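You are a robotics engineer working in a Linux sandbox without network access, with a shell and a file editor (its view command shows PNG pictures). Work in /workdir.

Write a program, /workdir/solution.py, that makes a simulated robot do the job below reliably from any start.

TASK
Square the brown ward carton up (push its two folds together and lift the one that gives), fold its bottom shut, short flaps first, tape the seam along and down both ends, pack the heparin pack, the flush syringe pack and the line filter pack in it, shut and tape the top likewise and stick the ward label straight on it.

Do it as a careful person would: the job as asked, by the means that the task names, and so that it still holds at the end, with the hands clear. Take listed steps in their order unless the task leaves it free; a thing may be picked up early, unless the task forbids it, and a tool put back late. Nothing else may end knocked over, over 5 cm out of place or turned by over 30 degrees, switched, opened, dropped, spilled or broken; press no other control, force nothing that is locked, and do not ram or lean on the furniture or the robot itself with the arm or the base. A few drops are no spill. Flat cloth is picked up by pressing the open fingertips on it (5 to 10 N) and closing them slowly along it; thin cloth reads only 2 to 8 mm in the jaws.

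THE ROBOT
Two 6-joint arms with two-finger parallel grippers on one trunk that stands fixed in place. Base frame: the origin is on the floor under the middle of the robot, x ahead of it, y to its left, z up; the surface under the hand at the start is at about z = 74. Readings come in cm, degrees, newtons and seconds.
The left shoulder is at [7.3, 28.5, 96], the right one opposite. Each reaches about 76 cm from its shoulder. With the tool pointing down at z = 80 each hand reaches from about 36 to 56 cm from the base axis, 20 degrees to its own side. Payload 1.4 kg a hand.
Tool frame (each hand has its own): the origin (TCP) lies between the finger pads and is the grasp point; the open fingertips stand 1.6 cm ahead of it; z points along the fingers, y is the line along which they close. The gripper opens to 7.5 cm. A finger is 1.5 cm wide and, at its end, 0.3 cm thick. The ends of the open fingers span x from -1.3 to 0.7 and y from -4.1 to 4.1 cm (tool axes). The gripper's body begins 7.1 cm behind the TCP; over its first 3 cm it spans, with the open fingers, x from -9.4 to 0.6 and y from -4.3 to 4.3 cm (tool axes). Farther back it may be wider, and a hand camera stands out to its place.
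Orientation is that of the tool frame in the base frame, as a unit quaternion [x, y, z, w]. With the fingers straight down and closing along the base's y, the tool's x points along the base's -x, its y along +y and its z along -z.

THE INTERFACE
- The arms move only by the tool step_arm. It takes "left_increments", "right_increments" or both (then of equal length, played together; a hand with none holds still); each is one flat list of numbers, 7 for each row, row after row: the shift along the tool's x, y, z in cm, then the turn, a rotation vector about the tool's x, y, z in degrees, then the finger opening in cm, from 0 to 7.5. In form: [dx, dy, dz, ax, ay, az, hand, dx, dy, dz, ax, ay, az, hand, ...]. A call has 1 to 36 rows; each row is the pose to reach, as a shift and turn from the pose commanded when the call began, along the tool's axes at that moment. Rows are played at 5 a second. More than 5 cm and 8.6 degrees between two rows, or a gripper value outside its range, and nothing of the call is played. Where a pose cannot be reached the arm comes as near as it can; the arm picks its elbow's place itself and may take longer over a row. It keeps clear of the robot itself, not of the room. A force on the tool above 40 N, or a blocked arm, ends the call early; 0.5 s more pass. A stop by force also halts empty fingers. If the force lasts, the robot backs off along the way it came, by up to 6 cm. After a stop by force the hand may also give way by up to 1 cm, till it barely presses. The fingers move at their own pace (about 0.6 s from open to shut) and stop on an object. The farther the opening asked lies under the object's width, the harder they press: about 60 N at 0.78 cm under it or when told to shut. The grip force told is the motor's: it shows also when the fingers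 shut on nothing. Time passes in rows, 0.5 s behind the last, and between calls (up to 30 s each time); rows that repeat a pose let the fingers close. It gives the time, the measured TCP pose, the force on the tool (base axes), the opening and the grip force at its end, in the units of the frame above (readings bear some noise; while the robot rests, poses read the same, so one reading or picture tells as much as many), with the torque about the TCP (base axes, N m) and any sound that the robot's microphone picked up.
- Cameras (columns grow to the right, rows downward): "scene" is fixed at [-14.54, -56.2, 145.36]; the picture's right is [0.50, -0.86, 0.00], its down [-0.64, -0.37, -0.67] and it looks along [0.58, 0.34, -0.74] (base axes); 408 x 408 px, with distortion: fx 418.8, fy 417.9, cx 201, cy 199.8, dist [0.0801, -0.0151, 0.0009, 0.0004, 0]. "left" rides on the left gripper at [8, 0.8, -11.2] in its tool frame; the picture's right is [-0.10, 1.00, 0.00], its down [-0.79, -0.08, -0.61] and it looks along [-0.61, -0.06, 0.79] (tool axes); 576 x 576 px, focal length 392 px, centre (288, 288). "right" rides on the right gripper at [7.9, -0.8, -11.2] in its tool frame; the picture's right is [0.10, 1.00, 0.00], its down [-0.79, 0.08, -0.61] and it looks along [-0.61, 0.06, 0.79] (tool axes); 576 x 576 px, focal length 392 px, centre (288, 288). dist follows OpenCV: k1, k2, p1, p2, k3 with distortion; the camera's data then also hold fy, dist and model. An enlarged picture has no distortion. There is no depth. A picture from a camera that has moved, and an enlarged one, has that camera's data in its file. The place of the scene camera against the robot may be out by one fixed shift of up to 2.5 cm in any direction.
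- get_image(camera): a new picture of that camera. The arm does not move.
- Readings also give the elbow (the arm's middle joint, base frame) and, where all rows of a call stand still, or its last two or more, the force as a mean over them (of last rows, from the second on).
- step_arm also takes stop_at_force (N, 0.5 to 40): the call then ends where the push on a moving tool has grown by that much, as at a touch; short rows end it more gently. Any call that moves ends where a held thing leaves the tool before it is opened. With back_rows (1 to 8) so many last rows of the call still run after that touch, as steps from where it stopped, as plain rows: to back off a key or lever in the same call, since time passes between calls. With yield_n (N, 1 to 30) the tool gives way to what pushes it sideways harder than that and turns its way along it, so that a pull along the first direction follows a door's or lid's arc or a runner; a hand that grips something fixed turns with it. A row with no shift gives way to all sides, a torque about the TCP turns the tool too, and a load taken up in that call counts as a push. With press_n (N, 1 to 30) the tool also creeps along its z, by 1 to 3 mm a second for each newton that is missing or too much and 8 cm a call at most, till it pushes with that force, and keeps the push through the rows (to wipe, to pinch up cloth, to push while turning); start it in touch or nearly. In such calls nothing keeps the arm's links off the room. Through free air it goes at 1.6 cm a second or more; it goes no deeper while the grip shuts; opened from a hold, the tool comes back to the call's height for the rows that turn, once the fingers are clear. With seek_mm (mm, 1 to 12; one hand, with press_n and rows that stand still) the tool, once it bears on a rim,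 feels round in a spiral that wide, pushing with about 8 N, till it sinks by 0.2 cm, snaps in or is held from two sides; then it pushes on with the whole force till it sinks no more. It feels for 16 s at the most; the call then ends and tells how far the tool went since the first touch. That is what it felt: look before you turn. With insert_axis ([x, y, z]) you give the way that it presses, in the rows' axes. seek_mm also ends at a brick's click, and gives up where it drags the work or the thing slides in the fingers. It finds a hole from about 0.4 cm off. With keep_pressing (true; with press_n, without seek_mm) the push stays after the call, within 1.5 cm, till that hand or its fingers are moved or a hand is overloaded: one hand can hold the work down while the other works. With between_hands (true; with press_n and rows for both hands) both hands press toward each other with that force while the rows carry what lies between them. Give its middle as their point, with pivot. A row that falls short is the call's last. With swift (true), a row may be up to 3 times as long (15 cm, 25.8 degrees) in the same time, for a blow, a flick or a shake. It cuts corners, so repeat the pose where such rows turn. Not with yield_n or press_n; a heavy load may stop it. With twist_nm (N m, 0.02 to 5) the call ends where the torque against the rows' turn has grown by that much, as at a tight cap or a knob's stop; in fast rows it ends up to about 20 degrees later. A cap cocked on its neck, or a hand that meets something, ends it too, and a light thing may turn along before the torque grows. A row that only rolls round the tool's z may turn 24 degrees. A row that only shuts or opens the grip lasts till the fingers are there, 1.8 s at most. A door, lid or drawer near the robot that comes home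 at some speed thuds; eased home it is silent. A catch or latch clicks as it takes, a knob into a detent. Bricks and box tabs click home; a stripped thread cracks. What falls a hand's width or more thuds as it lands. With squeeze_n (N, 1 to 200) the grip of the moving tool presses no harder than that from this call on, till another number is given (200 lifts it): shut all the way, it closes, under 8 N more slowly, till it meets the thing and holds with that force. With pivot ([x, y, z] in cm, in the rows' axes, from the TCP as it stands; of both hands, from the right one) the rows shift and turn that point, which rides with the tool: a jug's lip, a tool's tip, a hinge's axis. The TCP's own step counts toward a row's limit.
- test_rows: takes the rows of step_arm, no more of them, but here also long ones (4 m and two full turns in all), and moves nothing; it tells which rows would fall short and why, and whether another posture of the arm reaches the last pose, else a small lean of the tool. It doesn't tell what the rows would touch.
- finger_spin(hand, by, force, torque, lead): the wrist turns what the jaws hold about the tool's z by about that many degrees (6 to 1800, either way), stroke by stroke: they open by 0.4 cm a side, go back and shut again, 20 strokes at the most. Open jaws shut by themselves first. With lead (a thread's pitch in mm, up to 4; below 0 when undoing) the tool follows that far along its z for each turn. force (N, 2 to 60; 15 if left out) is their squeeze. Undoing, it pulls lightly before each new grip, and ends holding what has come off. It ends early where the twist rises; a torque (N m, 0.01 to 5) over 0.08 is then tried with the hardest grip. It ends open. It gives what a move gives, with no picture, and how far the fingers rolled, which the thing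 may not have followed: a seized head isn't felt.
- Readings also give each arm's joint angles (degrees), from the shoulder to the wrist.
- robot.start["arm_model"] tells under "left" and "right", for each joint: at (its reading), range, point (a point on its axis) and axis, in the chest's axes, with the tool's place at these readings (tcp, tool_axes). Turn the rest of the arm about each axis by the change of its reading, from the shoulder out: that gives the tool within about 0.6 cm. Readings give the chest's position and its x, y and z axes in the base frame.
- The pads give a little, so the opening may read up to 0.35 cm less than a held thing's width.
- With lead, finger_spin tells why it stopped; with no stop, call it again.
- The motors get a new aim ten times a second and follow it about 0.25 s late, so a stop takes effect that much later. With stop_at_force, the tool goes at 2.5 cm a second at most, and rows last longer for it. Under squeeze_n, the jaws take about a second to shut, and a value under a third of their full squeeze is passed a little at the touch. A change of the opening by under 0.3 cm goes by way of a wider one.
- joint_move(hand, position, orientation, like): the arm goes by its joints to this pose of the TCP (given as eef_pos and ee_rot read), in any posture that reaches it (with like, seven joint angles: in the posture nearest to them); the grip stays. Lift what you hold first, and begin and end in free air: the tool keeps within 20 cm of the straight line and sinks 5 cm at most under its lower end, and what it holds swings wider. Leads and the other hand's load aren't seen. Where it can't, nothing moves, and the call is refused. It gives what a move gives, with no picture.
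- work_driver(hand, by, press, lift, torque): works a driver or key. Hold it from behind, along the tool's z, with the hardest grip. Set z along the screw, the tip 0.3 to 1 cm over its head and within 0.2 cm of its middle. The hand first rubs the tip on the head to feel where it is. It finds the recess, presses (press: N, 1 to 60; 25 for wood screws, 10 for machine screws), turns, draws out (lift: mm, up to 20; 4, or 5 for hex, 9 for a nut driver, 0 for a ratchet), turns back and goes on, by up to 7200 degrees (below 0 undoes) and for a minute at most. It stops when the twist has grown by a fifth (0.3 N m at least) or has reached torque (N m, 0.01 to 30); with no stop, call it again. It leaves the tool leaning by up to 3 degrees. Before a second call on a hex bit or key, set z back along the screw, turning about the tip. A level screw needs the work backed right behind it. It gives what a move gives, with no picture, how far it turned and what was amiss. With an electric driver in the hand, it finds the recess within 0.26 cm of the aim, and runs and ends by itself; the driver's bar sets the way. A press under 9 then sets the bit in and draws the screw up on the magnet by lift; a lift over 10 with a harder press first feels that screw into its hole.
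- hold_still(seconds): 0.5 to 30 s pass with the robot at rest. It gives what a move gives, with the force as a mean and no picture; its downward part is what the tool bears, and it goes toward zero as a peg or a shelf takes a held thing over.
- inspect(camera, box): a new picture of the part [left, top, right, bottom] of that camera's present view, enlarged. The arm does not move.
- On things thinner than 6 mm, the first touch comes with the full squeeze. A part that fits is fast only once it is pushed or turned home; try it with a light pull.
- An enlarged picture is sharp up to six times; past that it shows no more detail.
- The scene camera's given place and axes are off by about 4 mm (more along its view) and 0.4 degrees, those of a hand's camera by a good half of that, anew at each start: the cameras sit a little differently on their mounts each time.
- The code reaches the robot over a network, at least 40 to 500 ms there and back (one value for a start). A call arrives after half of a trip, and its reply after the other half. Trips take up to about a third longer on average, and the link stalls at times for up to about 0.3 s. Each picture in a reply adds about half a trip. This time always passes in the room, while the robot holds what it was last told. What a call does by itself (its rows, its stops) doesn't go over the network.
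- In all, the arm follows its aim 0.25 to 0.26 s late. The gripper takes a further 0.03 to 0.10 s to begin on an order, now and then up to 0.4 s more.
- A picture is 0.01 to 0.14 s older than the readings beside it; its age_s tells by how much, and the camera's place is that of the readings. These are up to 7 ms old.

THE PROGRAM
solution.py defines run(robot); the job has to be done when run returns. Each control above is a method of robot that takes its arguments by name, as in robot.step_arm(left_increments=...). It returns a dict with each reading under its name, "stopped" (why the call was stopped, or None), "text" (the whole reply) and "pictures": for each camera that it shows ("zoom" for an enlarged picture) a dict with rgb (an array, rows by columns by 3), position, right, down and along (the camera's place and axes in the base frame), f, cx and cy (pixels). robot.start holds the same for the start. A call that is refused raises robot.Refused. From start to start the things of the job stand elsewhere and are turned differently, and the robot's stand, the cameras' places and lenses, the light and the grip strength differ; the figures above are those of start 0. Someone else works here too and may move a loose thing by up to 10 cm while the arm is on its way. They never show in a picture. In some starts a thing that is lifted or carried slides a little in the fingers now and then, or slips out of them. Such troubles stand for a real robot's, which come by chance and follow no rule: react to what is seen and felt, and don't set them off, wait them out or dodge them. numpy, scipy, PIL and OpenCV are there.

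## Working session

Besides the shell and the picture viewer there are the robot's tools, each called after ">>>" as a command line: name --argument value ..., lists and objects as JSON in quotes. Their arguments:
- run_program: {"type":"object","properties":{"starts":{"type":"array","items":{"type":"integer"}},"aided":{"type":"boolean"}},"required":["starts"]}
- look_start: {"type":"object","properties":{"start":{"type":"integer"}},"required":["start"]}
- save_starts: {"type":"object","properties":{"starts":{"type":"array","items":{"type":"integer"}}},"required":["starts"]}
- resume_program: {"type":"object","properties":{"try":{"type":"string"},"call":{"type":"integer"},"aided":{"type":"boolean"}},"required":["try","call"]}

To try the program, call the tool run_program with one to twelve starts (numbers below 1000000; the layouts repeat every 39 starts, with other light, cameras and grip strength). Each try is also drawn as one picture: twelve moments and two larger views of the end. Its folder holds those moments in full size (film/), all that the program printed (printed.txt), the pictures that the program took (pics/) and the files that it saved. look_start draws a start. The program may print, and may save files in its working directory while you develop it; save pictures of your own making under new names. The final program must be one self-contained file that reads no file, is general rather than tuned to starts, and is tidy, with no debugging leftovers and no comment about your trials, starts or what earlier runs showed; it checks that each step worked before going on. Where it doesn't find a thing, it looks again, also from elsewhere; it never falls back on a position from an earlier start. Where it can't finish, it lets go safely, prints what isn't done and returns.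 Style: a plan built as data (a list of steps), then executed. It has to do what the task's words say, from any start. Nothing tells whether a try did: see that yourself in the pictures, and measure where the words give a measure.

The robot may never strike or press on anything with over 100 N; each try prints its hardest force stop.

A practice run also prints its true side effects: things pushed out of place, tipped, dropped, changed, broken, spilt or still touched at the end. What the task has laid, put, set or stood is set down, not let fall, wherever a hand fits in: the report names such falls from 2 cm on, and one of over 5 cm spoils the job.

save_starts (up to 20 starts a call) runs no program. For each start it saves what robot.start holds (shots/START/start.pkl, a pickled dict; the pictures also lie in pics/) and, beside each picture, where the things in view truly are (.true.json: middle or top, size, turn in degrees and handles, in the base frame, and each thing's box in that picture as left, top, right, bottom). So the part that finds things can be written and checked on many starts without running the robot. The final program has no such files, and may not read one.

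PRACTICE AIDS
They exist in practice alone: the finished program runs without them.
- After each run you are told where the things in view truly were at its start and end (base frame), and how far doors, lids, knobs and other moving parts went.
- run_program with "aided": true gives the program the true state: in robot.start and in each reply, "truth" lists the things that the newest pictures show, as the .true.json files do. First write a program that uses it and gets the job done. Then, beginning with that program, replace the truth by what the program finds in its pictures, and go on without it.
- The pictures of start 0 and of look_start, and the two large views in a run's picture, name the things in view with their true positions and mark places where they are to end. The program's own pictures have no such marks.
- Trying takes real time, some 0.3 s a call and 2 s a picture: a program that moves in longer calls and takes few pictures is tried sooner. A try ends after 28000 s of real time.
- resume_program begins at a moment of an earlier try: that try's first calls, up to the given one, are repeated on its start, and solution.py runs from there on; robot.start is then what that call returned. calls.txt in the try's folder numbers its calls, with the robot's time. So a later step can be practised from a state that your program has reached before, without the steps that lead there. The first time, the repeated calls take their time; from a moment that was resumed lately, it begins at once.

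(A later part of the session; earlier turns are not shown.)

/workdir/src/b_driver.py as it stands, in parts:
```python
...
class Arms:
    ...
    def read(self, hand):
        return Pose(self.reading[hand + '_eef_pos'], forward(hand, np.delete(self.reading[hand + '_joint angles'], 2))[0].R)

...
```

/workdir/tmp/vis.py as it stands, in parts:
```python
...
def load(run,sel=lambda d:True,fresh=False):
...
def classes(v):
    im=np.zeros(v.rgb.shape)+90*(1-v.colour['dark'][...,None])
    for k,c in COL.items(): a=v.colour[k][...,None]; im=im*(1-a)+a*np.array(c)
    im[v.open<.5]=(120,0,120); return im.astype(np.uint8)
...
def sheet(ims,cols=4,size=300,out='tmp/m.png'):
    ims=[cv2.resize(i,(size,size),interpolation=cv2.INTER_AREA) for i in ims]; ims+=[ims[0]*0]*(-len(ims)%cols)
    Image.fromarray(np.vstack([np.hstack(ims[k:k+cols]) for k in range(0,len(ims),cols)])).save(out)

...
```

>>> resume_program --try "073_start22" --call 193 --aided true

```text
start 22: the program ran to its end; ended at 1046 s after 244 calls; force stops 0; side effects: wc box back top is still touched; wc gun is still touched; wc box front top is still touched; picture: runs/074_start22/film.png
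truly, at the start (base frame, cm): brown ward carton middle [51.3, -27.7, 74.2], turned -133.0 degrees; heparin pack middle [60.4, -4.8, 76.1], turned -135.0 degrees; brown ward carton inside top [47.9, -24.5, 81.8], turned -133.0 degrees; flush syringe pack middle [67.6, -9.9, 75.8], turned -116.0 degrees; line filter pack middle [73.7, -28.7, 76.0], turned 63.0 degrees; ward label middle [79.2, -13.8, 81.5], turned -128.0 degrees; brown ward carton back bottom flap middle [34.4, -32.4, 75.1], turned to 0.0 degrees (shut 90.0, open 0.0); brown ward carton back wall middle [41.1, -38.7, 75.1], turned to 178.0 degrees (shut 90.0, open 0.0); brown ward carton front bottom flap middle [44.6, -21.5, 74.2], turned to 0.0 degrees (shut 90.0, open 0.0); brown ward carton left bottom flap middle [47.3, -19.2, 74.8], turned to 0.0 degrees (shut 90.0, open 0.0); red tape gun middle [26.2, -54.9, 76.9], turned -41.0 degrees; brown ward carton back top flap middle [47.7, -44.9, 75.1], turned to 0.0 degrees (shut 90.0, open 0.0); brown ward carton left wall middle [53.7, -25.2, 74.8], turned to 2.0 degrees (shut 90.0, open 0.0); brown ward carton front top flap middle [58.0, -34.0, 74.2], turned to 0.0 degrees (shut 90.0, open 0.0); brown ward carton left top flap middle [60.1, -31.1, 74.8], turned to 0.0 degrees (shut 90.0, open 0.0)
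truly, at the end (base frame, cm): heparin pack middle [60.4, -4.8, 76.1], turned -135.0 degrees; flush syringe pack middle [67.6, -9.9, 75.8], turned -116.0 degrees; line filter pack middle [73.7, -28.7, 76.0], turned 63.0 degrees; ward label middle [79.2, -13.8, 81.5], turned -128.0 degrees; brown ward carton back top flap middle [35.4, -13.0, 88.0], turned to 24.9 degrees (shut 90.0, open 0.0); brown ward carton front top flap middle [45.6, -13.9, 85.4], turned to 90.4 degrees (shut 90.0, open 0.0); brown ward carton right top flap middle [40.6, -21.1, 85.1], turned to 91.2 degrees (shut 90.0, open 0.0); brown ward carton back wall middle [34.6, -13.5, 79.1], turned to 92.6 degrees (shut 90.0, open 0.0); brown ward carton left top flap middle [43.0, -6.5, 83.9], turned to 94.2 degrees (shut 90.0, open 0.0); red tape gun middle [33.0, -17.1, 100.5], turned -14.0 degrees; brown ward carton right wall middle [40.6, -25.3, 80.6], turned to 87.4 degrees (shut 90.0, open 0.0); label feeder middle [81.2, -15.4, 77.7], turned -128.0 degrees
truly, parts that move: brown ward carton back bottom flap turns from 90 (shut) to 0 (open) degrees: 0 at the start, -2.5 to 90.4 on the way, 89.8 at the end; brown ward carton back wall turns from 90 (shut) to 0 (open) degrees: 178 at the start, 91.8 to 178 on the way, 92.6 at the end; brown ward carton front bottom flap turns from 90 (shut) to 0 (open) degrees: 0 at the start, -2 to 90.4 on the way, 89.9 at the end; brown ward carton left bottom flap turns from 90 (shut) to 0 (open) degrees: 0 at the start, -23.5 to 154.1 on the way, 89.7 at the end; brown ward carton back top flap turns from 90 (shut) to 0 (open) degrees: 0 at the start, -1 to 90.3 on the way, 24.9 at the end; brown ward carton left wall turns from 90 (shut) to 0 (open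) degrees: 2 at the start, 2 to 88.2 on the way, 87.4 at the end; brown ward carton front top flap turns from 90 (shut) to 0 (open) degrees: 0 at the start, -1 to 90.5 on the way, 90.4 at the end; brown ward carton left top flap turns from 90 (shut) to 0 (open) degrees: 0 at the start, -0.6 to 148.1 on the way, 94.2 at the end
3, 79.5] [50.9, -20.3, 79.5] -77.0 90 fbf=90 ftf=83 lbf=90 ltf=90 lw=87 rtf=89 rw=87
   carton [ 43.4 -22.2 103.6   2.1  88.1  -0.2  87.2  46.8] 226 0.93 ('miss', array([-0.1, -0. ,  0.6]), 'bbf=90 ftf=48 lbf=90 ltf=90 lw=87 rbf=90 rtf=89 rw=87')
#380 pinched inner [ 0.  -9.3  5.8] [ 0.    0.97 -0.26] l[41.2, -11.3, 79.5] r[46.1, -33.1, 79.5] b[36.2, -24.2, 79.5] [51.1, -20.1, 79.5] -77.0 90 bbf=90 btf=-1 fbf=90 ftf=48 lbf=90 ltf=90 lw=87 rbf=90 rtf=89 rw=87
#383 twisted 85 l[41.1, -11.2, 79.5] r[46.5, -32.9, 79.5] b[36.4, -24.2, 79.5] [51.2, -19.8, 79.5] -76.0 90 bbf=90 btf=81 ftf=48 ltf=89 lw=87 rbf=90 rtf=90 rw=87
   carton [ 43.6 -22.2 103.9   2.5  88.1  47.1  86.8  46.3] 191 0.86 ('miss', array([-0.1, -0.2,  0.3]), 'bbf=90 btf=46 ftf=48 ltf=89 lw=87 rbf=90 rtf=90 rw=87')
   carton [ 43.6 -22.2 103.8   2.   87.9  -0.2  86.8  46.7] 171 0.7 ('miss', array([-0. , -0.2,  0.2]), 'bbf=90 btf=46 ftf=48 ltf=89 lw=87 rbf=90 rtf=90 rw=87')
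== 13 fold_long_flaps #390 112s 
   clamp left [-0.84  0.   -0.54] [ 0.54 -0.   -0.84]
   clamp right [ 0.51 -0.57 -0.64] [ 0.15  0.8  -0.59]
#395 carried l[36.2, -14.1, 79.5] r[49.3, -32.2, 79.5] b[36.7, -27.9, 79.5] [48.8, -18.3, 79.5] -54.0 90 bbf=90 btf=46 ftf=48 ltf=89 lw=87 rbf=90 rtf=89 rw=87
   carton [ 42.9 -23.3 126.3   2.9  87.8  45.1  86.1  46.4] 216 0.92 ('miss', array([ 0.2, -0.1,  0.4]), 'btf=46 fbf=90 ftf=48 ltf=89 lw=87 rbf=90 rtf=89 rw=87')
== 14 straighten #399 21s 
   gun in hand [-0.3  -0.1  -0.25  0.38  0.    0.  ] [-0.29 -0.    0.06 -0.    1.14 -0.01] [0.37 0.37 0.39 1.42 1.48 1.4 ] 38 0.81 [-0.06 -0.12 -0.22] ('miss', array([-0.4,  0. ,  0.3]), 89)
== 15 fetch_gun #412 27s 
#417 shut [ 8.37 -0.19 -0.55] l[36.2, -13.9, 79.5] r[49.0, -32.2, 79.5] b[36.5, -27.7, 79.5] btf=90 ftf=90 ltf=90 lw=87 rtf=90 rw=87
 -14.2: -0.1 0.1 -0.0 -12.4: 0.4 0.3 -0.0  ! 420 ['heard: rip']
 -12.4: 0.1 0.1 -0.0  ! 421 ['heard: snap, rip']
 -12.4: 0.1 0.1 0.0#422 half r[49.0, -32.2, 79.5] b[36.5, -27.7, 79.5] btf=90 ftf=90 ltf=90 rtf=90 rw=87
   hold [ 3.  -5.7  0.6] [-0.71  0.28 -0.64] (np.float64(1.6529678545962416), 'arm')
 3.5: 4.2 -2.8 -0.1  ! 429 ['heard: snap']
 7: -2.9 1.1 0.7#430 down r[42.1, -24.6, 80.7] b[35.2, -13.4, 79.2] btf=24 ftf=90 ltf=90 rtf=95 rw=88
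 13.5: 4.5 2.3 -5.4 15.3: 4.4 5.4 -5.5 17: 5.7 3.9 -7.4 18: 6.8 1.9 -8.3 19: 7.9 1.8 -8.9 20.5: 8.9 0.6 -9.0#437 cut False r[40.6, -25.3, 80.6] b[34.6, -13.5, 79.1] btf=25 ftf=90 ltf=94 rtf=91 rw=87
TROUBLE 437 tape the tape did not come off the gun ['tape:1870']
```

```bash
cd /workdir && head -40 runs/074_start22/printed.txt | cut -c1-260
```

```text
   gun in hand [-0.3   0.    0.    0.38  0.    0.38] [-0.5   0.03  0.21 -0.07  0.78  0.07] [0.37 0.37 0.39 1.39 1.32 1.4 ] 44 0.9 [-0.02 -0.23 -0.48] ('miss', array([-0.7, -0.1, -0. ]), 90)
== 8 fetch_gun #207 41s 
#212 shut [ 7.89 -0.07 -0.19] l[35.9, -12.9, 86.9] r[48.2, -31.6, 86.9] [35.5, -26.2, 86.9] -57.0 90 bbf=90 fbf=90 lbf=91 lw=87 rbf=93 rtf=1 rw=87
 -14.2: -0.3 -0.2 0.0 -12.4: 0.4 0.0 0.1 -12.4: 0.1 -0.0 -0.0  ! 216 ['heard: rip']
 -12.4: 0.1 -0.0 -0.1  ! 217 ['heard: rip']
 -12.4: -0.4 0.4 -0.4 -12.05: -2.7 0.3 -0.1  ! 219 ['heard: rip']
 -11.2: -5.1 -0.6 0.4 -8: -2.1 0.6 0.3  ! 221 ['heard: rip']
 -4: 0.1 0.2 0.2  ! 222 ['heard: rip, rip']
 0.5: -0.1 -0.1 0.2#223 half r[48.2, -31.6, 86.9] [35.5, -26.2, 86.9] -57.0 90 bbf=90 fbf=90 lbf=91 rbf=93 rtf=1 rw=87
   hold [ 3.  -5.7  0.6] [-0.76  0.42 -0.5 ] (np.float64(1.475888481811951), 'carton outer wall')
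  ! 230 ['heard: rip, rip']
 3.5: 0.0 0.2 0.1  ! 231 ['heard: rip, rip']
 7: -0.0 0.3 0.1  ! 232 ['heard: rip']
 10.5: 0.4 -0.1 0.0 13.6: -0.5 -0.1 0.8 13: 0.3 -0.3 0.3  ! 235 ['heard: rip']
 12.3: 0.8 -0.7 -0.4 12.3: 0.8 -0.1 -0.2#237 down r[48.2, -31.6, 86.9] [35.5, -26.2, 86.9] -57.0 90 bbf=90 fbf=90 lbf=90 rbf=93 rtf=1 rw=87
  ! 238 ['heard: snap']
 13.5: 1.0 0.4 -0.5#239 cut True r[48.2, -31.6, 86.9] [35.5, -26.2, 86.9] -57.0 90 bbf=90 fbf=90 lbf=90 rbf=93 rtf=1 rw=87
   carton [ 41.8 -22.4 123.2  -2.3  90.   90.   90.   90. ] 256 0.91 ('miss', array([-0.3, -0.2, -0.2]), 'bbf=90 fbf=90 lbf=90 lw=87 rbf=93 rw=87')
== 9 tape #251 152s 
   clamp left [-0.84  0.   -0.54] [ 0.54 -0.   -0.84]
   clamp right [ 0.58 -0.64 -0.5 ] [-0.33  0.37 -0.87]
#256 carried l[40.5, -14.2, 86.9] r[48.4, -35.1, 86.9] b[51.8, -22.3, 86.9] [37.2, -27.1, 86.9] -69.0 90 bbf=90 fbf=90 lbf=90 lw=87 rbf=93 rw=87
   carton [ 44.  -24.8 110.5  -2.1  86.9  87.4  90.   89.9] 259 0.92 ('miss', array([-0.4, -0.1, -0.2]), 'bbf=90 fbf=90 lbf=90 lw=87 rbf=93 rw=87')
== 10 straighten #260 24s 
   clamp left [-0.84  0.   -0.54] [ 0.54 -0.   -0.84]
   clamp right [ 0.62 -0.45 -0.64] [-0.52  0.38 -0.77]
#266 carried l[42.4, -13.5, 81.8] r[47.2, -35.3, 81.8] b[44.8, -24.7, 74.2] [44.7, -24.1, 89.5] -78.0 180 bbf=90 fbf=90 lbf=90 ltf=-1 lw=87 rbf=93 rtf=1 rw=87
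   clamp left [-0.84  0.   -0.54] [ 0.54 -0.   -0.84]
   clamp right [ 0.7  -0.51 -0.5 ] [ 0.51  0.85 -0.15]
#272 carried l[41.4, -13.6, 79.5] r[47.3, -35.2, 79.5] b[37.0, -26.7, 79.5] [51.7, -22.0, 79.5] -75.0 90 bbf=90 btf=1 fbf=90 lbf=90 ltf=1 lw=87 rbf=93 rtf=1 rw=87
   carton [ 44.1 -24.6 105.2   2.1   1.1   0.1   1.8   2.1] 208 0.98 ('miss', array([-0.3, -0.2, -0.1]), 'bbf=90 fbf=90 lbf=90 lw=87 rbf=93 rw=87')
== 11 turn_over #276 53s 
#282 pinched far [ 0. -2.  6.] [ 0.    0.34 -0.94] l[41.3, -13.1, 79.5] r[47.1, -34.7, 79.5] b[36.9, -26.2, 79.5] [51.6, -21.6, 79.5] -75.0 90 bbf=90 btf=1 fbf=90 ltf=1 lw=87 rbf=93 rtf=2 rw=87
#285 twisted 54 l[41.0, -13.0, 79.5] r[47.1, -34.6, 79.5] b[36.8, -26.2, 79.5] [51.4, -21.4, 79.5] -74.0 90 bbf=90 btf=1 fbf=90 lbf=90 ltf=1 lw=87 rbf=93 rtf=52 rw=87
   carton [ 43.9 -24.1 105.4   2.1   1.1  -0.2  29.5   2.5] 206 0.95 ('miss', array([-0.3, -0.2, -0.1]), 'bbf=90 fbf=90 lbf=90 lw=87 rbf=93 rtf=28 rw=87')
#298 pinched near [0. 4. 6.] [ 0.   -0.17 -0.98] l[41.1, -13.0, 79.5] r[46.9, -34.6, 79.5] b[36.7, -26.1, 79.5] [51.4, -21.5, 79.5] -75.0 90 bbf=90 btf=1 fbf=90 lbf=90 ltf=1 lw=87 rbf=93 rtf=28 rw=87
#301 twisted 52 l[41.2, -13.0, 79.5] r[46.8, -34.6, 79.7] b[36.7, -26.0, 79.6] [51.4, -21.5, 79.6] -75.0 90 bbf=90 btf=1 fbf=90 ltf=53 lw=87 rbf=91 rtf=28 rw=87
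   carton [ 43.8 -23.7 104.7   1.4  28.5   0.1  29.2   1.8] 194 0.97 ('miss', array([-0.2, -0.1,  0.2]), 'bbf=90 fbf=90 ltf=29 lw=87 rbf=91 rtf=28 rw=87')
   backs [-0.9  -0.13 -0.42] [ 0.42  0.06 -0.91]
   crease (np.float64(-2.0), 10, 8) (np.float64(1.1545675068933792), 'carton inner flap')
```

View /workdir/runs/074_start22/film.png

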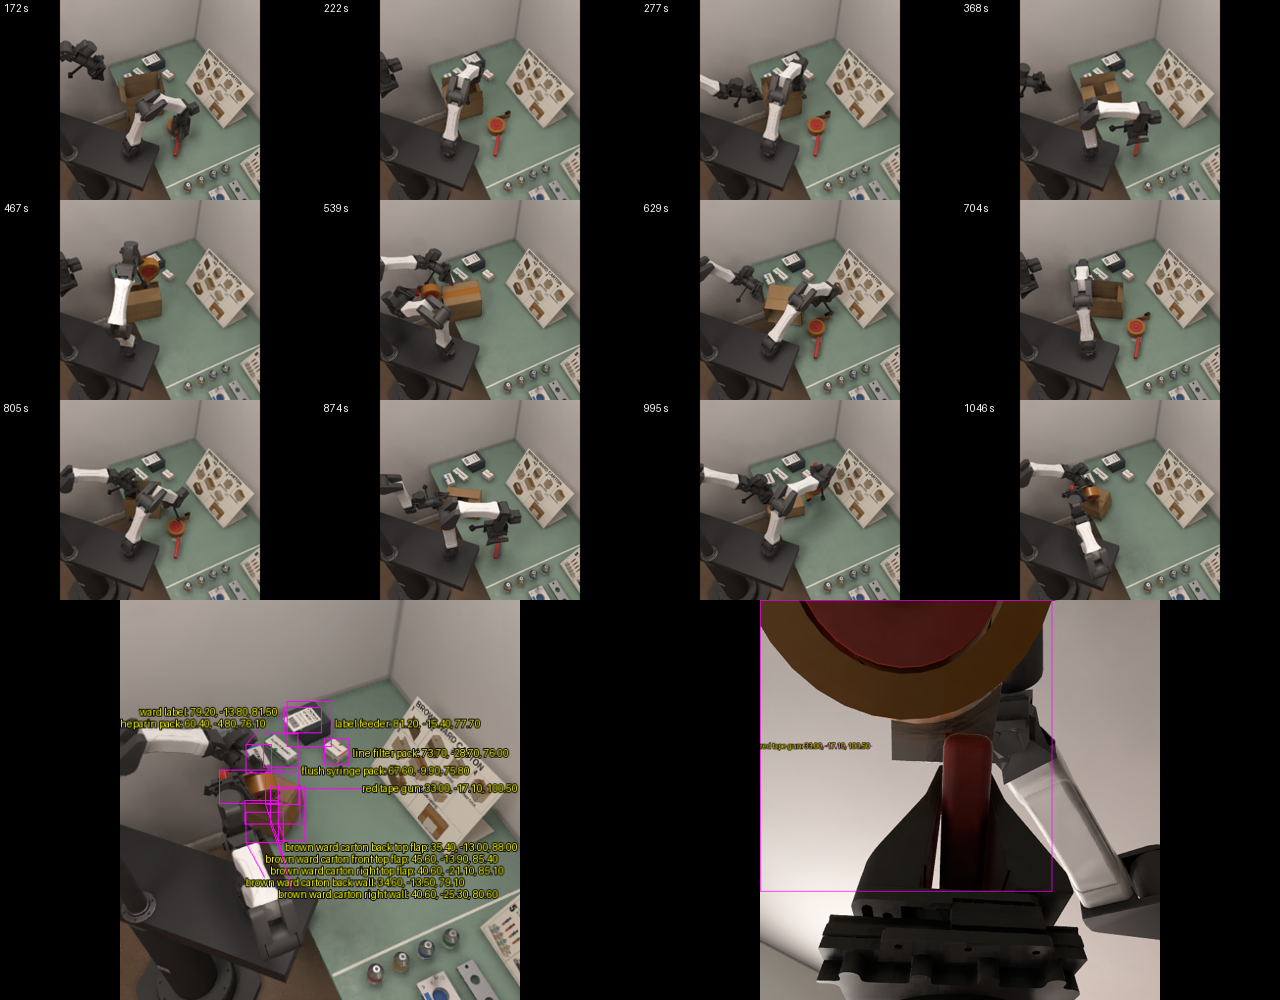

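```bash
cd /workdir && ls runs/074_start22/pics | tr '\n' ' '; sed -n '200,226p;405,425p' runs/074_start22/calls.txt | cut -c1-150; cat tmp/mont.py
```

```text
234_right.json 234_right.png 237_right.json 237_right.png 249_left.json 249_left.png 254_scene.json 254_scene.png 265_scene.json 265_scene.png 280_scene.json 280_scene.png 282_scene.json 282_scene.png 292_left.json 292_left.png 295_right.json 295_right.png 300_scene.json 300_scene.png 302_left.json 302_left.png 304_right.json 304_right.png 310_scene.json 310_scene.png 316_scene.json 316_scene.png 318_left.json 318_left.png 320_right.json 320_right.png 326_scene.json 326_scene.png 329_scene.json 329_scene.png 334_left.json 334_left.png 336_right.json 336_right.png 342_scene.json 342_scene.png 345_scene.json 345_scene.png 350_left.json 350_left.png 352_right.json 352_right.png 360_scene.json 360_scene.png 364_scene.json 364_scene.png 369_left.json 369_left.png 371_right.json 371_right.png 381_scene.json 381_scene.png 385_left.json 385_left.png 387_right.json 387_right.png 392_scene.json 392_scene.png 395_scene.json 395_scene.png 401_left.json 401_left.png 404_right.json 404_right.png 410_scene.json 410_scene.png 413_scene.json 413_scene.png 418_left.json 418_left.png 420_right.json 420_right.png 425_scene.json 425_scene.png 428_scene.json 428_scene.png 433_left.json 433_left.png 435_right.json 435_right.png 440_scene.json 440_scene.png 442_left.json 442_left.png 444_right.json 444_right.png 447_right.json 447_right.png 457_left.json 457_left.png 462_scene.json 462_scene.png 467_scene.json 467_scene.png 475_scene.json 475_scene.png 482_scene.json 482_scene.png 200 453.4 s step_arm
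201 454.8 s step_arm
202 456.6 s step_arm
203 458.1 s step_arm
204 467.1 s step_arm
205 468.6 s step_arm
206 471.4 s step_arm
207 471.7 s get_image
208 475.6 s step_arm
209 477.8 s step_arm
210 478.8 s step_arm
211 483.8 s step_arm
212 484.1 s get_image
213 486.4 s step_arm
214 488.6 s step_arm
215 490.2 s step_arm
216 492.5 s step_arm
217 494.6 s step_arm
218 496.0 s step_arm
219 497.5 s step_arm
220 501.1 s step_arm
221 503.1 s step_arm
222 505.8 s step_arm
223 506.1 s get_image
224 509.8 s step_arm
225 510.7 s test_rows
226 511.0 s test_rows
405 965.3 s step_arm
406 966.7 s step_arm
407 968.5 s step_arm
408 970.1 s step_arm
409 978.9 s step_arm
410 979.8 s step_arm
411 982.7 s step_arm
412 983.0 s get_image
413 986.6 s step_arm
414 988.8 s step_arm
415 989.8 s step_arm
416 994.3 s step_arm
417 994.6 s get_image
418 997.1 s step_arm
419 999.5 s step_arm
420 1001.1 s step_arm
421 1003.3 s step_arm
422 1003.6 s get_image
423 1007.3 s step_arm
424 1010.2 s step_arm
425 1011.2 s step_arm
import sys
from PIL import Image, ImageDraw
def mont(files, out, cols=4, size=None, labels=None):
    ims=[Image.open(f).convert('RGB') for f in files]
    if size: ims=[i.resize((size,int(size*i.height/i.width)),Image.LANCZOS) for i in ims]
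    w=max(i.width for i in ims);h=max(i.height for i in ims)
    rows=(len(ims)+cols-1)//cols
    M=Image.new('RGB',(w*cols,h*rows))
    for k,i in enumerate(ims):
        d=ImageDraw.Draw(i); d.text((3,3),labels[k] if labels else '/'.join(files[k].split('/')[-3:]),fill=(255,255,0))
        M.paste(i,((k%cols)*w,(k//cols)*h))
    M.save(out)
if __name__=='__main__':
    mont(sys.argv[4:],sys.argv[1],int(sys.argv[2]),int(sys.argv[3]))
```

```bash
cd /workdir/runs/074_start22/pics && python3 ../../../tmp/mont.py ../../../tmp/m.png 3 430 249_left.png 457_left.png 447_right.png 292_left.png 295_right.png 467_scene.png
```

```text
(no output)
```

View /workdir/tmp/m.png

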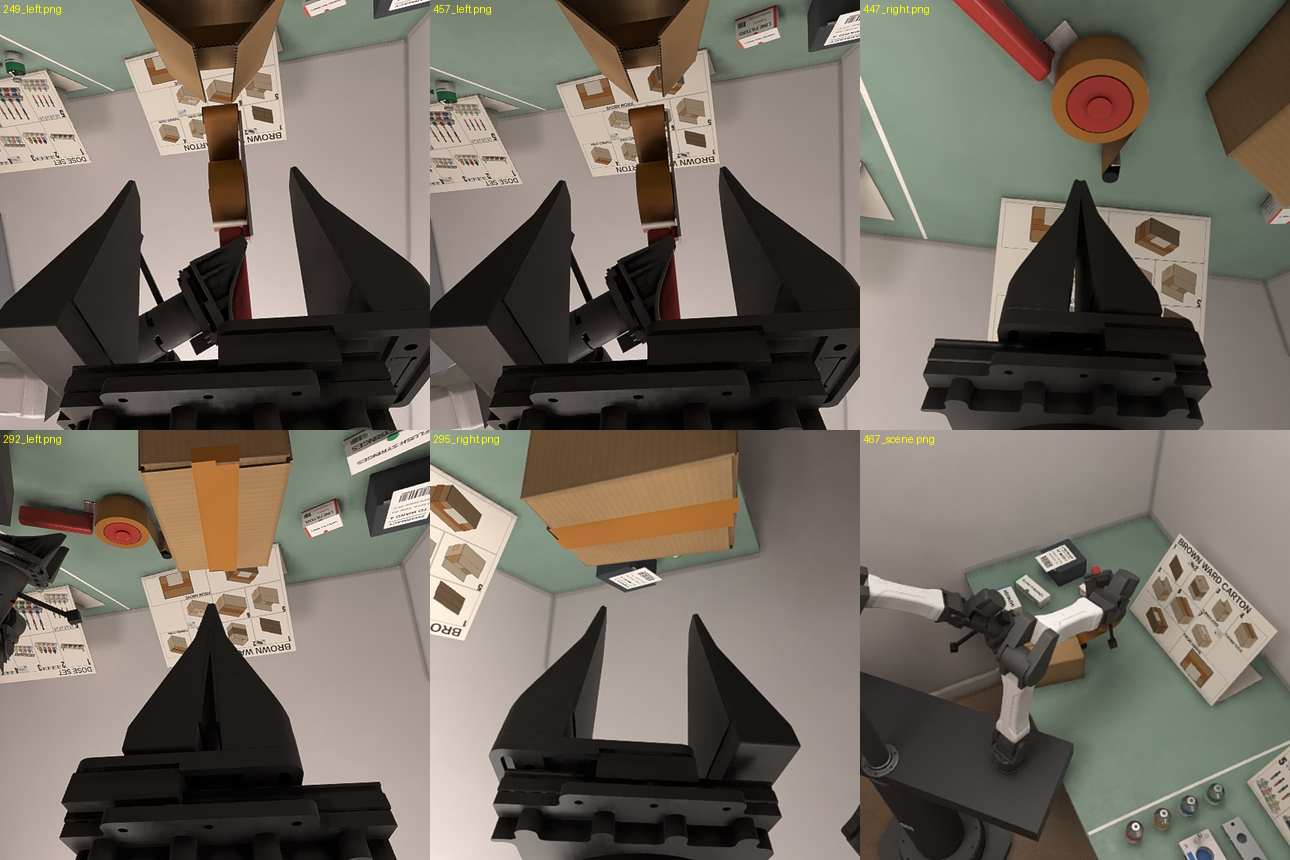

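```bash
cd /workdir/runs/074_start22/pics && cat > ../../../tmp/crop.py <<'E'
import sys
from PIL import Image, ImageDraw
# crop.py cols size file:x0,y0,x1,y1 ...
cols,size=int(sys.argv[1]),int(sys.argv[2]); ims=[]
for a in sys.argv[3:]:
    f,_,b=a.partition(':'); im=Image.open(f).convert('RGB')
    if b: im=im.crop(tuple(map(int,b.split(','))))
    s=size/max(im.size); im=im.resize((int(im.width*s),int(im.height*s)),Image.LANCZOS); ImageDraw.Draw(im).text((3,3),f.split('/')[-1],fill=(255,255,0)); ims.append(im)
M=Image.new('RGB',(size*cols,size*((len(ims)+cols-1)//cols)))
for k,i in enumerate(ims): M.paste(i,((k%cols)*size,(k//cols)*size))
M.save('/workdir/tmp/m.png')
E
python3 ../../../tmp/crop.py 4 320 292_left.png:180,0,400,220 295_right.png:110,0,430,220 237_right.png 447_right.png:260,120,400,260 302_left.png:180,0,400,220 318_left.png:150,0,430,280 320_right.png:110,0,450,300 282_scene.png:80,100,260,280; grep -n -i "tape\|snap" /workdir/old/dev1/*.py | head -20
```

```text
/workdir/old/dev1/e1.py:13:    G=np.array(T['red tape gun']['centre'])
/workdir/old/dev1/f2.py:8:    b.things.pop('red tape gun',0)
/workdir/old/dev1/g1.py:3:    t=b.T['red tape gun']; return level(*t['centre'],t['yaw'])
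/workdir/old/dev1/g1.py:5:    t=b.T['red tape gun']; print('#',b.n,tag,'red tape gun' in b.fresh,t['centre'],t['yaw'],t['tilt'],t.get('handles'),b.force('right'),b.reading['right_ft_torque'],b.width('right'))
/workdir/old/dev1/g2.py:9:        t=b.T['red tape gun']; print('#',b.n,tag,t['centre'],t['yaw'],t['tilt'],b.pose('right').at(RL),b.force('right'),b.reading['right_ft_torque'],b.T['brown ward carton']['centre'])
/workdir/old/dev1/g3.py:9:        t=b.T['red tape gun']; print('#',b.n,tag,t['centre'],t['yaw'],t['tilt'],b.pose('right').at(RL),b.force('right'),b.reading['right_ft_torque'])
/workdir/old/dev1/gun.py:3:    t=b.T['red tape gun']; return level(*t['centre'],t['yaw'])
/workdir/old/dev1/gun.py:10:    b.things.pop('red tape gun',0)
/workdir/old/dev1/gun.py:32:    look(b,'scene'); t=b.T['red tape gun']; c=b.T['brown ward carton']
/workdir/old/dev1/gun.py:33:    print('#',b.n,tag,B.local(b.pose('right').at(RL)),B.local(t['centre']),t['yaw'],t['tilt'],B.R.T@b.force('right'),c['centre'],c['yaw'],[k for k in b.fresh if 'tape' in k and 'gun' not in k])
/workdir/old/dev1/gun.py:45:    G=level(33,-52,77.1,28); b.things.pop('red tape gun',0)
/workdir/old/dev1/p1.py:4:    G=gun(b) if 'red tape gun' in b.T else level(33,-52,77,28)
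/workdir/old/dev1/p1.py:5:    P=eye_pose(b,'right',G.at(12,-2,2.9),22,[0,30,60,-30],[88]); b.travel('right',P); b.pic('right'); zoom_at(b,'right',G.at(12,-3,2.9),12); print(b.T['red tape gun'])
/workdir/old/dev1/p2.py:7:        return 'snap' in b.reading['text']
/workdir/old/dev1/t3.py:12:        if 'snap' in b.reading['text']: break
/workdir/old/dev1/t4.py:7:        return 'snap' in b.reading['text']
```

View /workdir/tmp/m.png

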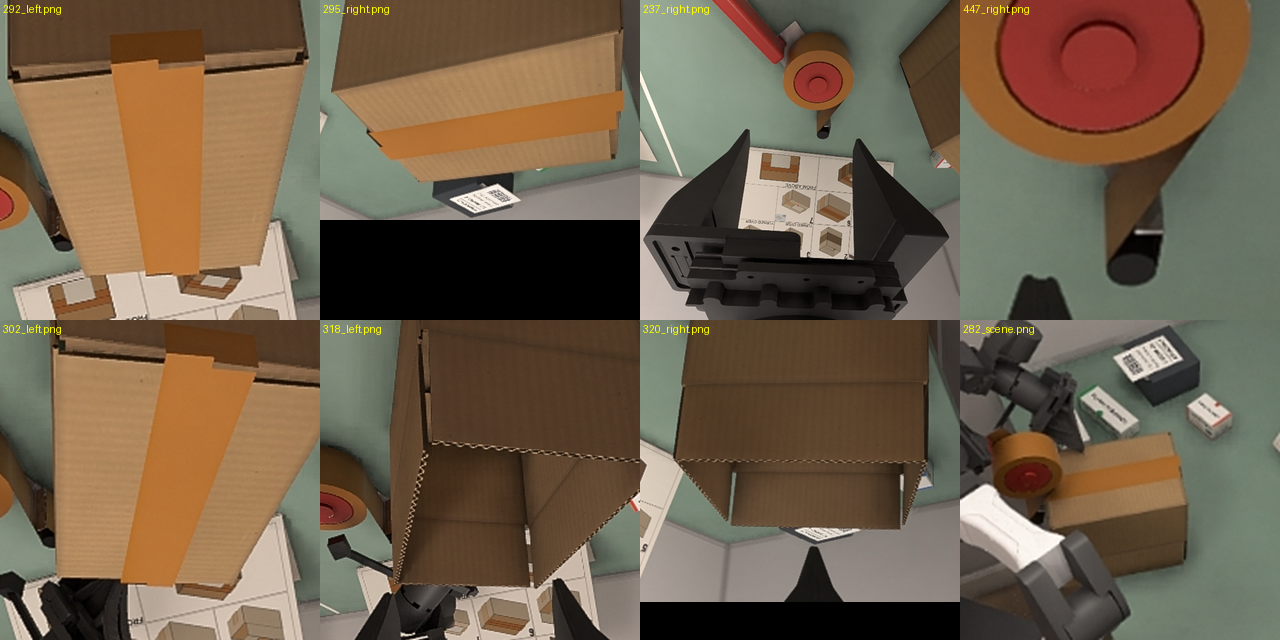

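```bash
cd /workdir && ls runs/*/pics/*zoom*.png | head -40; cat old/dev1/t4.py old/dev1/p2.py | cut -c1-220
```

```text
runs/004_start2/pics/001_zoom.png
runs/005_start2/pics/003_zoom.png
runs/005_start2/pics/004_zoom.png
runs/005_start2/pics/005_zoom.png
runs/005_start2/pics/006_zoom.png
runs/005_start2/pics/008_zoom.png
runs/005_start2/pics/011_zoom.png
runs/005_start2/pics/015_zoom.png
runs/005_start2/pics/019_zoom.png
runs/005_start2/pics/022_zoom.png
runs/005_start2/pics/026_zoom.png
runs/005_start2/pics/031_zoom.png
runs/006_start19/pics/004_zoom.png
runs/006_start19/pics/006_zoom.png
runs/006_start19/pics/009_zoom.png
runs/006_start19/pics/011_zoom.png
runs/006_start19/pics/014_zoom.png
runs/006_start19/pics/016_zoom.png
runs/009_start9/pics/012_zoom.png
runs/009_start9/pics/013_zoom.png
runs/009_start9/pics/025_zoom.png
runs/009_start9/pics/027_zoom.png
runs/009_start9/pics/039_zoom.png
runs/009_start9/pics/040_zoom.png
runs/010_start9/pics/016_zoom.png
runs/010_start9/pics/017_zoom.png
runs/010_start9/pics/032_zoom.png
runs/010_start9/pics/033_zoom.png
runs/010_start9/pics/049_zoom.png
runs/010_start9/pics/050_zoom.png
runs/011_start9/pics/014_zoom.png
runs/011_start9/pics/016_zoom.png
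runs/011_start9/pics/027_zoom.png
runs/011_start9/pics/028_zoom.png
runs/011_start9/pics/039_zoom.png
runs/011_start9/pics/040_zoom.png
runs/011_start9/pics/051_zoom.png
runs/011_start9/pics/052_zoom.png
runs/011_start9/pics/063_zoom.png
runs/011_start9/pics/064_zoom.png
def trial(b):
    b.opening['left']=0; b.opening['right']=0
    B=level(42.95,-24.77,91.8,131); b.command['right']=rollpose(B,15,-70,6); o=np.zeros(3)
    def step(tag,x,z,psi,fx,fz,free=(1,1,0),speed=.5):
        b.move('right',gp(B,*(np.array([x,0,z])+o),psi,fx,fz),speed=speed,spin=3); gs(b,B,tag)
        o[:]+=.7*(np.array([x,0,z])-B.local(b.pose('right').at(RL)))*free
        return 'snap' in b.reading['text']
    step('a',3,1.5,-65,2,-5); step('b',7,1.5,-55,2,-5); step('c',10.5,1.5,-45,2,-5)
    step('past',13.6,1,-38,2,0,(1,1,1),.3); step('below',13,-1,-35,.5,-1.5,(1,1,1),.3)
    step('wall',12.3,-1.5,-35,-3.5,-1.5,(0,1,1),.3); step('down',12.3,-5,-35,-3.5,-2,(0,1,1)); szoom(b,B.at(11,0,-2),24)
    for x,z,psi in ((13,-5,-50),(13.3,-5,-65),(13.6,-6,-65),(14.5,-6.5,-70),(15.5,-7,-75),(17,-7.5,-80),(18,-8,-90)):
        if step((x,z,psi),x,z,psi,0,0,(0,1,0)): break
    b.move('right',up(B,18,-5,-60),speed=.6); szoom(b,B.at(11,0,-2),24)
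    b.move('right',up(B,18,6,-60),up(B,-5,6,-80),speed=2)
    b.move('left',b.pose('left')+(Z*3+B.R[:,0]*22),speed=1.5); b.pic('left'); b.load['right']=GUN; laygun(b); szoom(b,B.at(5,0,0),34); look(b); b.state()
def trial(b):
    b.opening['left']=0; b.opening['right']=0; real=hasattr(b.robot,'joint_move')
    B=level(44.7,-26,91.8,136)
    if real: b.command['left']=pushing('left',b.pose('left'),-Z*20)
    def step(x,z,psi):
        b.move('right',gp(B,x,0,z,psi,0,0),speed=.5,spin=3); print((x,z,psi),B.local(b.pose('right').at(RL)),B.R.T@b.force('right'))
        return 'snap' in b.reading['text']
    for k,s in enumerate([(13.5,-4.6,-35),(15,-4.6,-35),(17,-4.6,-35),(18,-4.6,-35),(19.3,-4.6,-35),(19.5,-6,-55),(20,-8,-70),(19,-10,-70),(19,-12,-70),(21,-12,-70)]):
        if step(*s): break
        if k in (2,4,6): szoom(b,B.at(14,0,-3),24)
    szoom(b,B.at(14,0,-3),24)
    b.move('right',up(B,19,-4,-60),up(B,18,6,-60),up(B,-5,6,-80),speed=2)
    b.move('left',b.pose('left')+(Z*3+B.R[:,0]*22),speed=1.5); b.pic('left'); b.load['right']=GUN; laygun(b); look(b)
    if real: B=boxframe(b)
    b.things={**others(b),**carton_things(B,90,90)}; print(B.p,B.yaw)
    B2=level(45,-24,91.8,106); slide(b,B,B2); look(b); b.state(); B=boxframe(b) if real else B2; print(B.p,B.yaw)
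    b.things={**others(b),**carton_things(B,90,90)}
    if abs(B.yaw-106)>10: return
    quarter(b,B.p,B.yaw,0,1); b.things=others(b); quarter(b,B.p,B.yaw,1,1)
    b.move('left',b.command['left']+Z*15); look(b); b.state()
```

```bash
cd /workdir && python3 tmp/crop.py 3 430 runs/004_start2/pics/001_zoom.png runs/005_start2/pics/00[3456]_zoom.png runs/005_start2/pics/008_zoom.png
```

```text
(no output)
```

View /workdir/tmp/m.png

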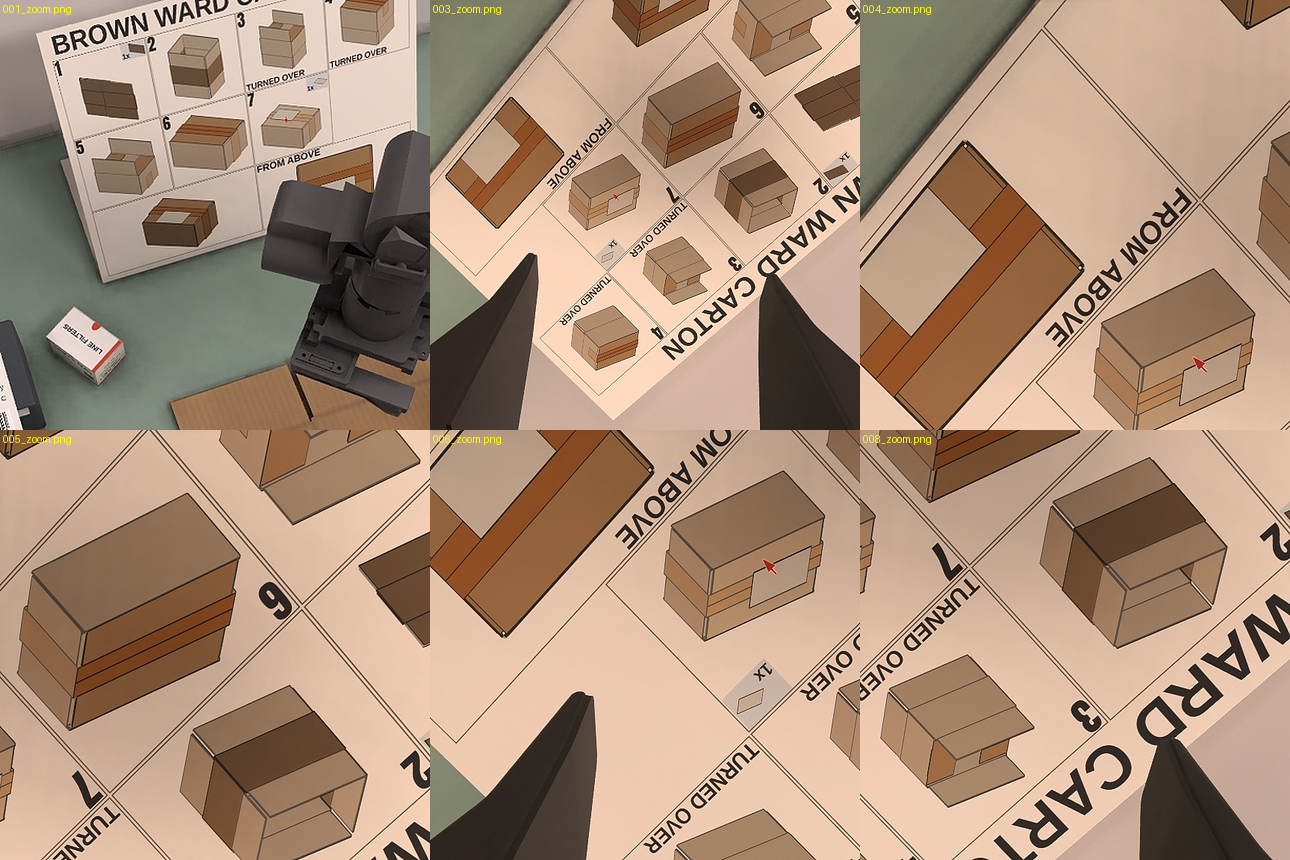

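```bash
cd /workdir && cat > tmp/t.py <<'E'
exec(open('/workdir/tmp/vis.py').read())
V=load('runs/074_start22',lambda d:d['step'] in('tape','straighten','turn_over','fold_short_flaps'))
print([(v.rec['n'],v.hand) for v in V])
ims=[]
for v in V[:4]+V[6:8]:
    ims+=[v.rgb,classes(v)]
sheet(ims,4,320)
v=V[0]
for name,px in (('top tape',(290,80)),('top card',(240,80)),('leg',(290,32)),('wall',(240,25))):
    r,g,b=np.log(v.rgb[px[1]-2:px[1]+3,px[0]-2:px[0]+3].reshape(-1,3).mean(0)+1); print(name,np.round([r-g,b-g,r-b,(r+g+b)/3],2))
E
cat tmp/env.py; python3 tmp/t.py
```

```text
import sys,pickle,os
os.chdir('/workdir')
import glob as _g
exec(''.join(open(f).read() for f in sorted(_g.glob('src/*.py'))))
np.set_printoptions(precision=2, suppress=True, linewidth=190)
[(249, 'left'), (251, 'right'), (258, 'left'), (260, 'right'), (274, 'left'), (276, 'right'), (290, 'left'), (292, 'right'), (306, 'left'), (308, 'right'), (325, 'left'), (327, 'right'), (340, 'left'), (342, 'right'), (356, 'left'), (359, 'right'), (397, 'left'), (399, 'right')]
top tape [ 0.46 -0.74  1.19  4.68]
top card [ 0.26 -0.39  0.65  4.88]
leg [ 0.56 -1.01  1.56  3.84]
wall [ 0.33 -0.41  0.74  4.14]
```

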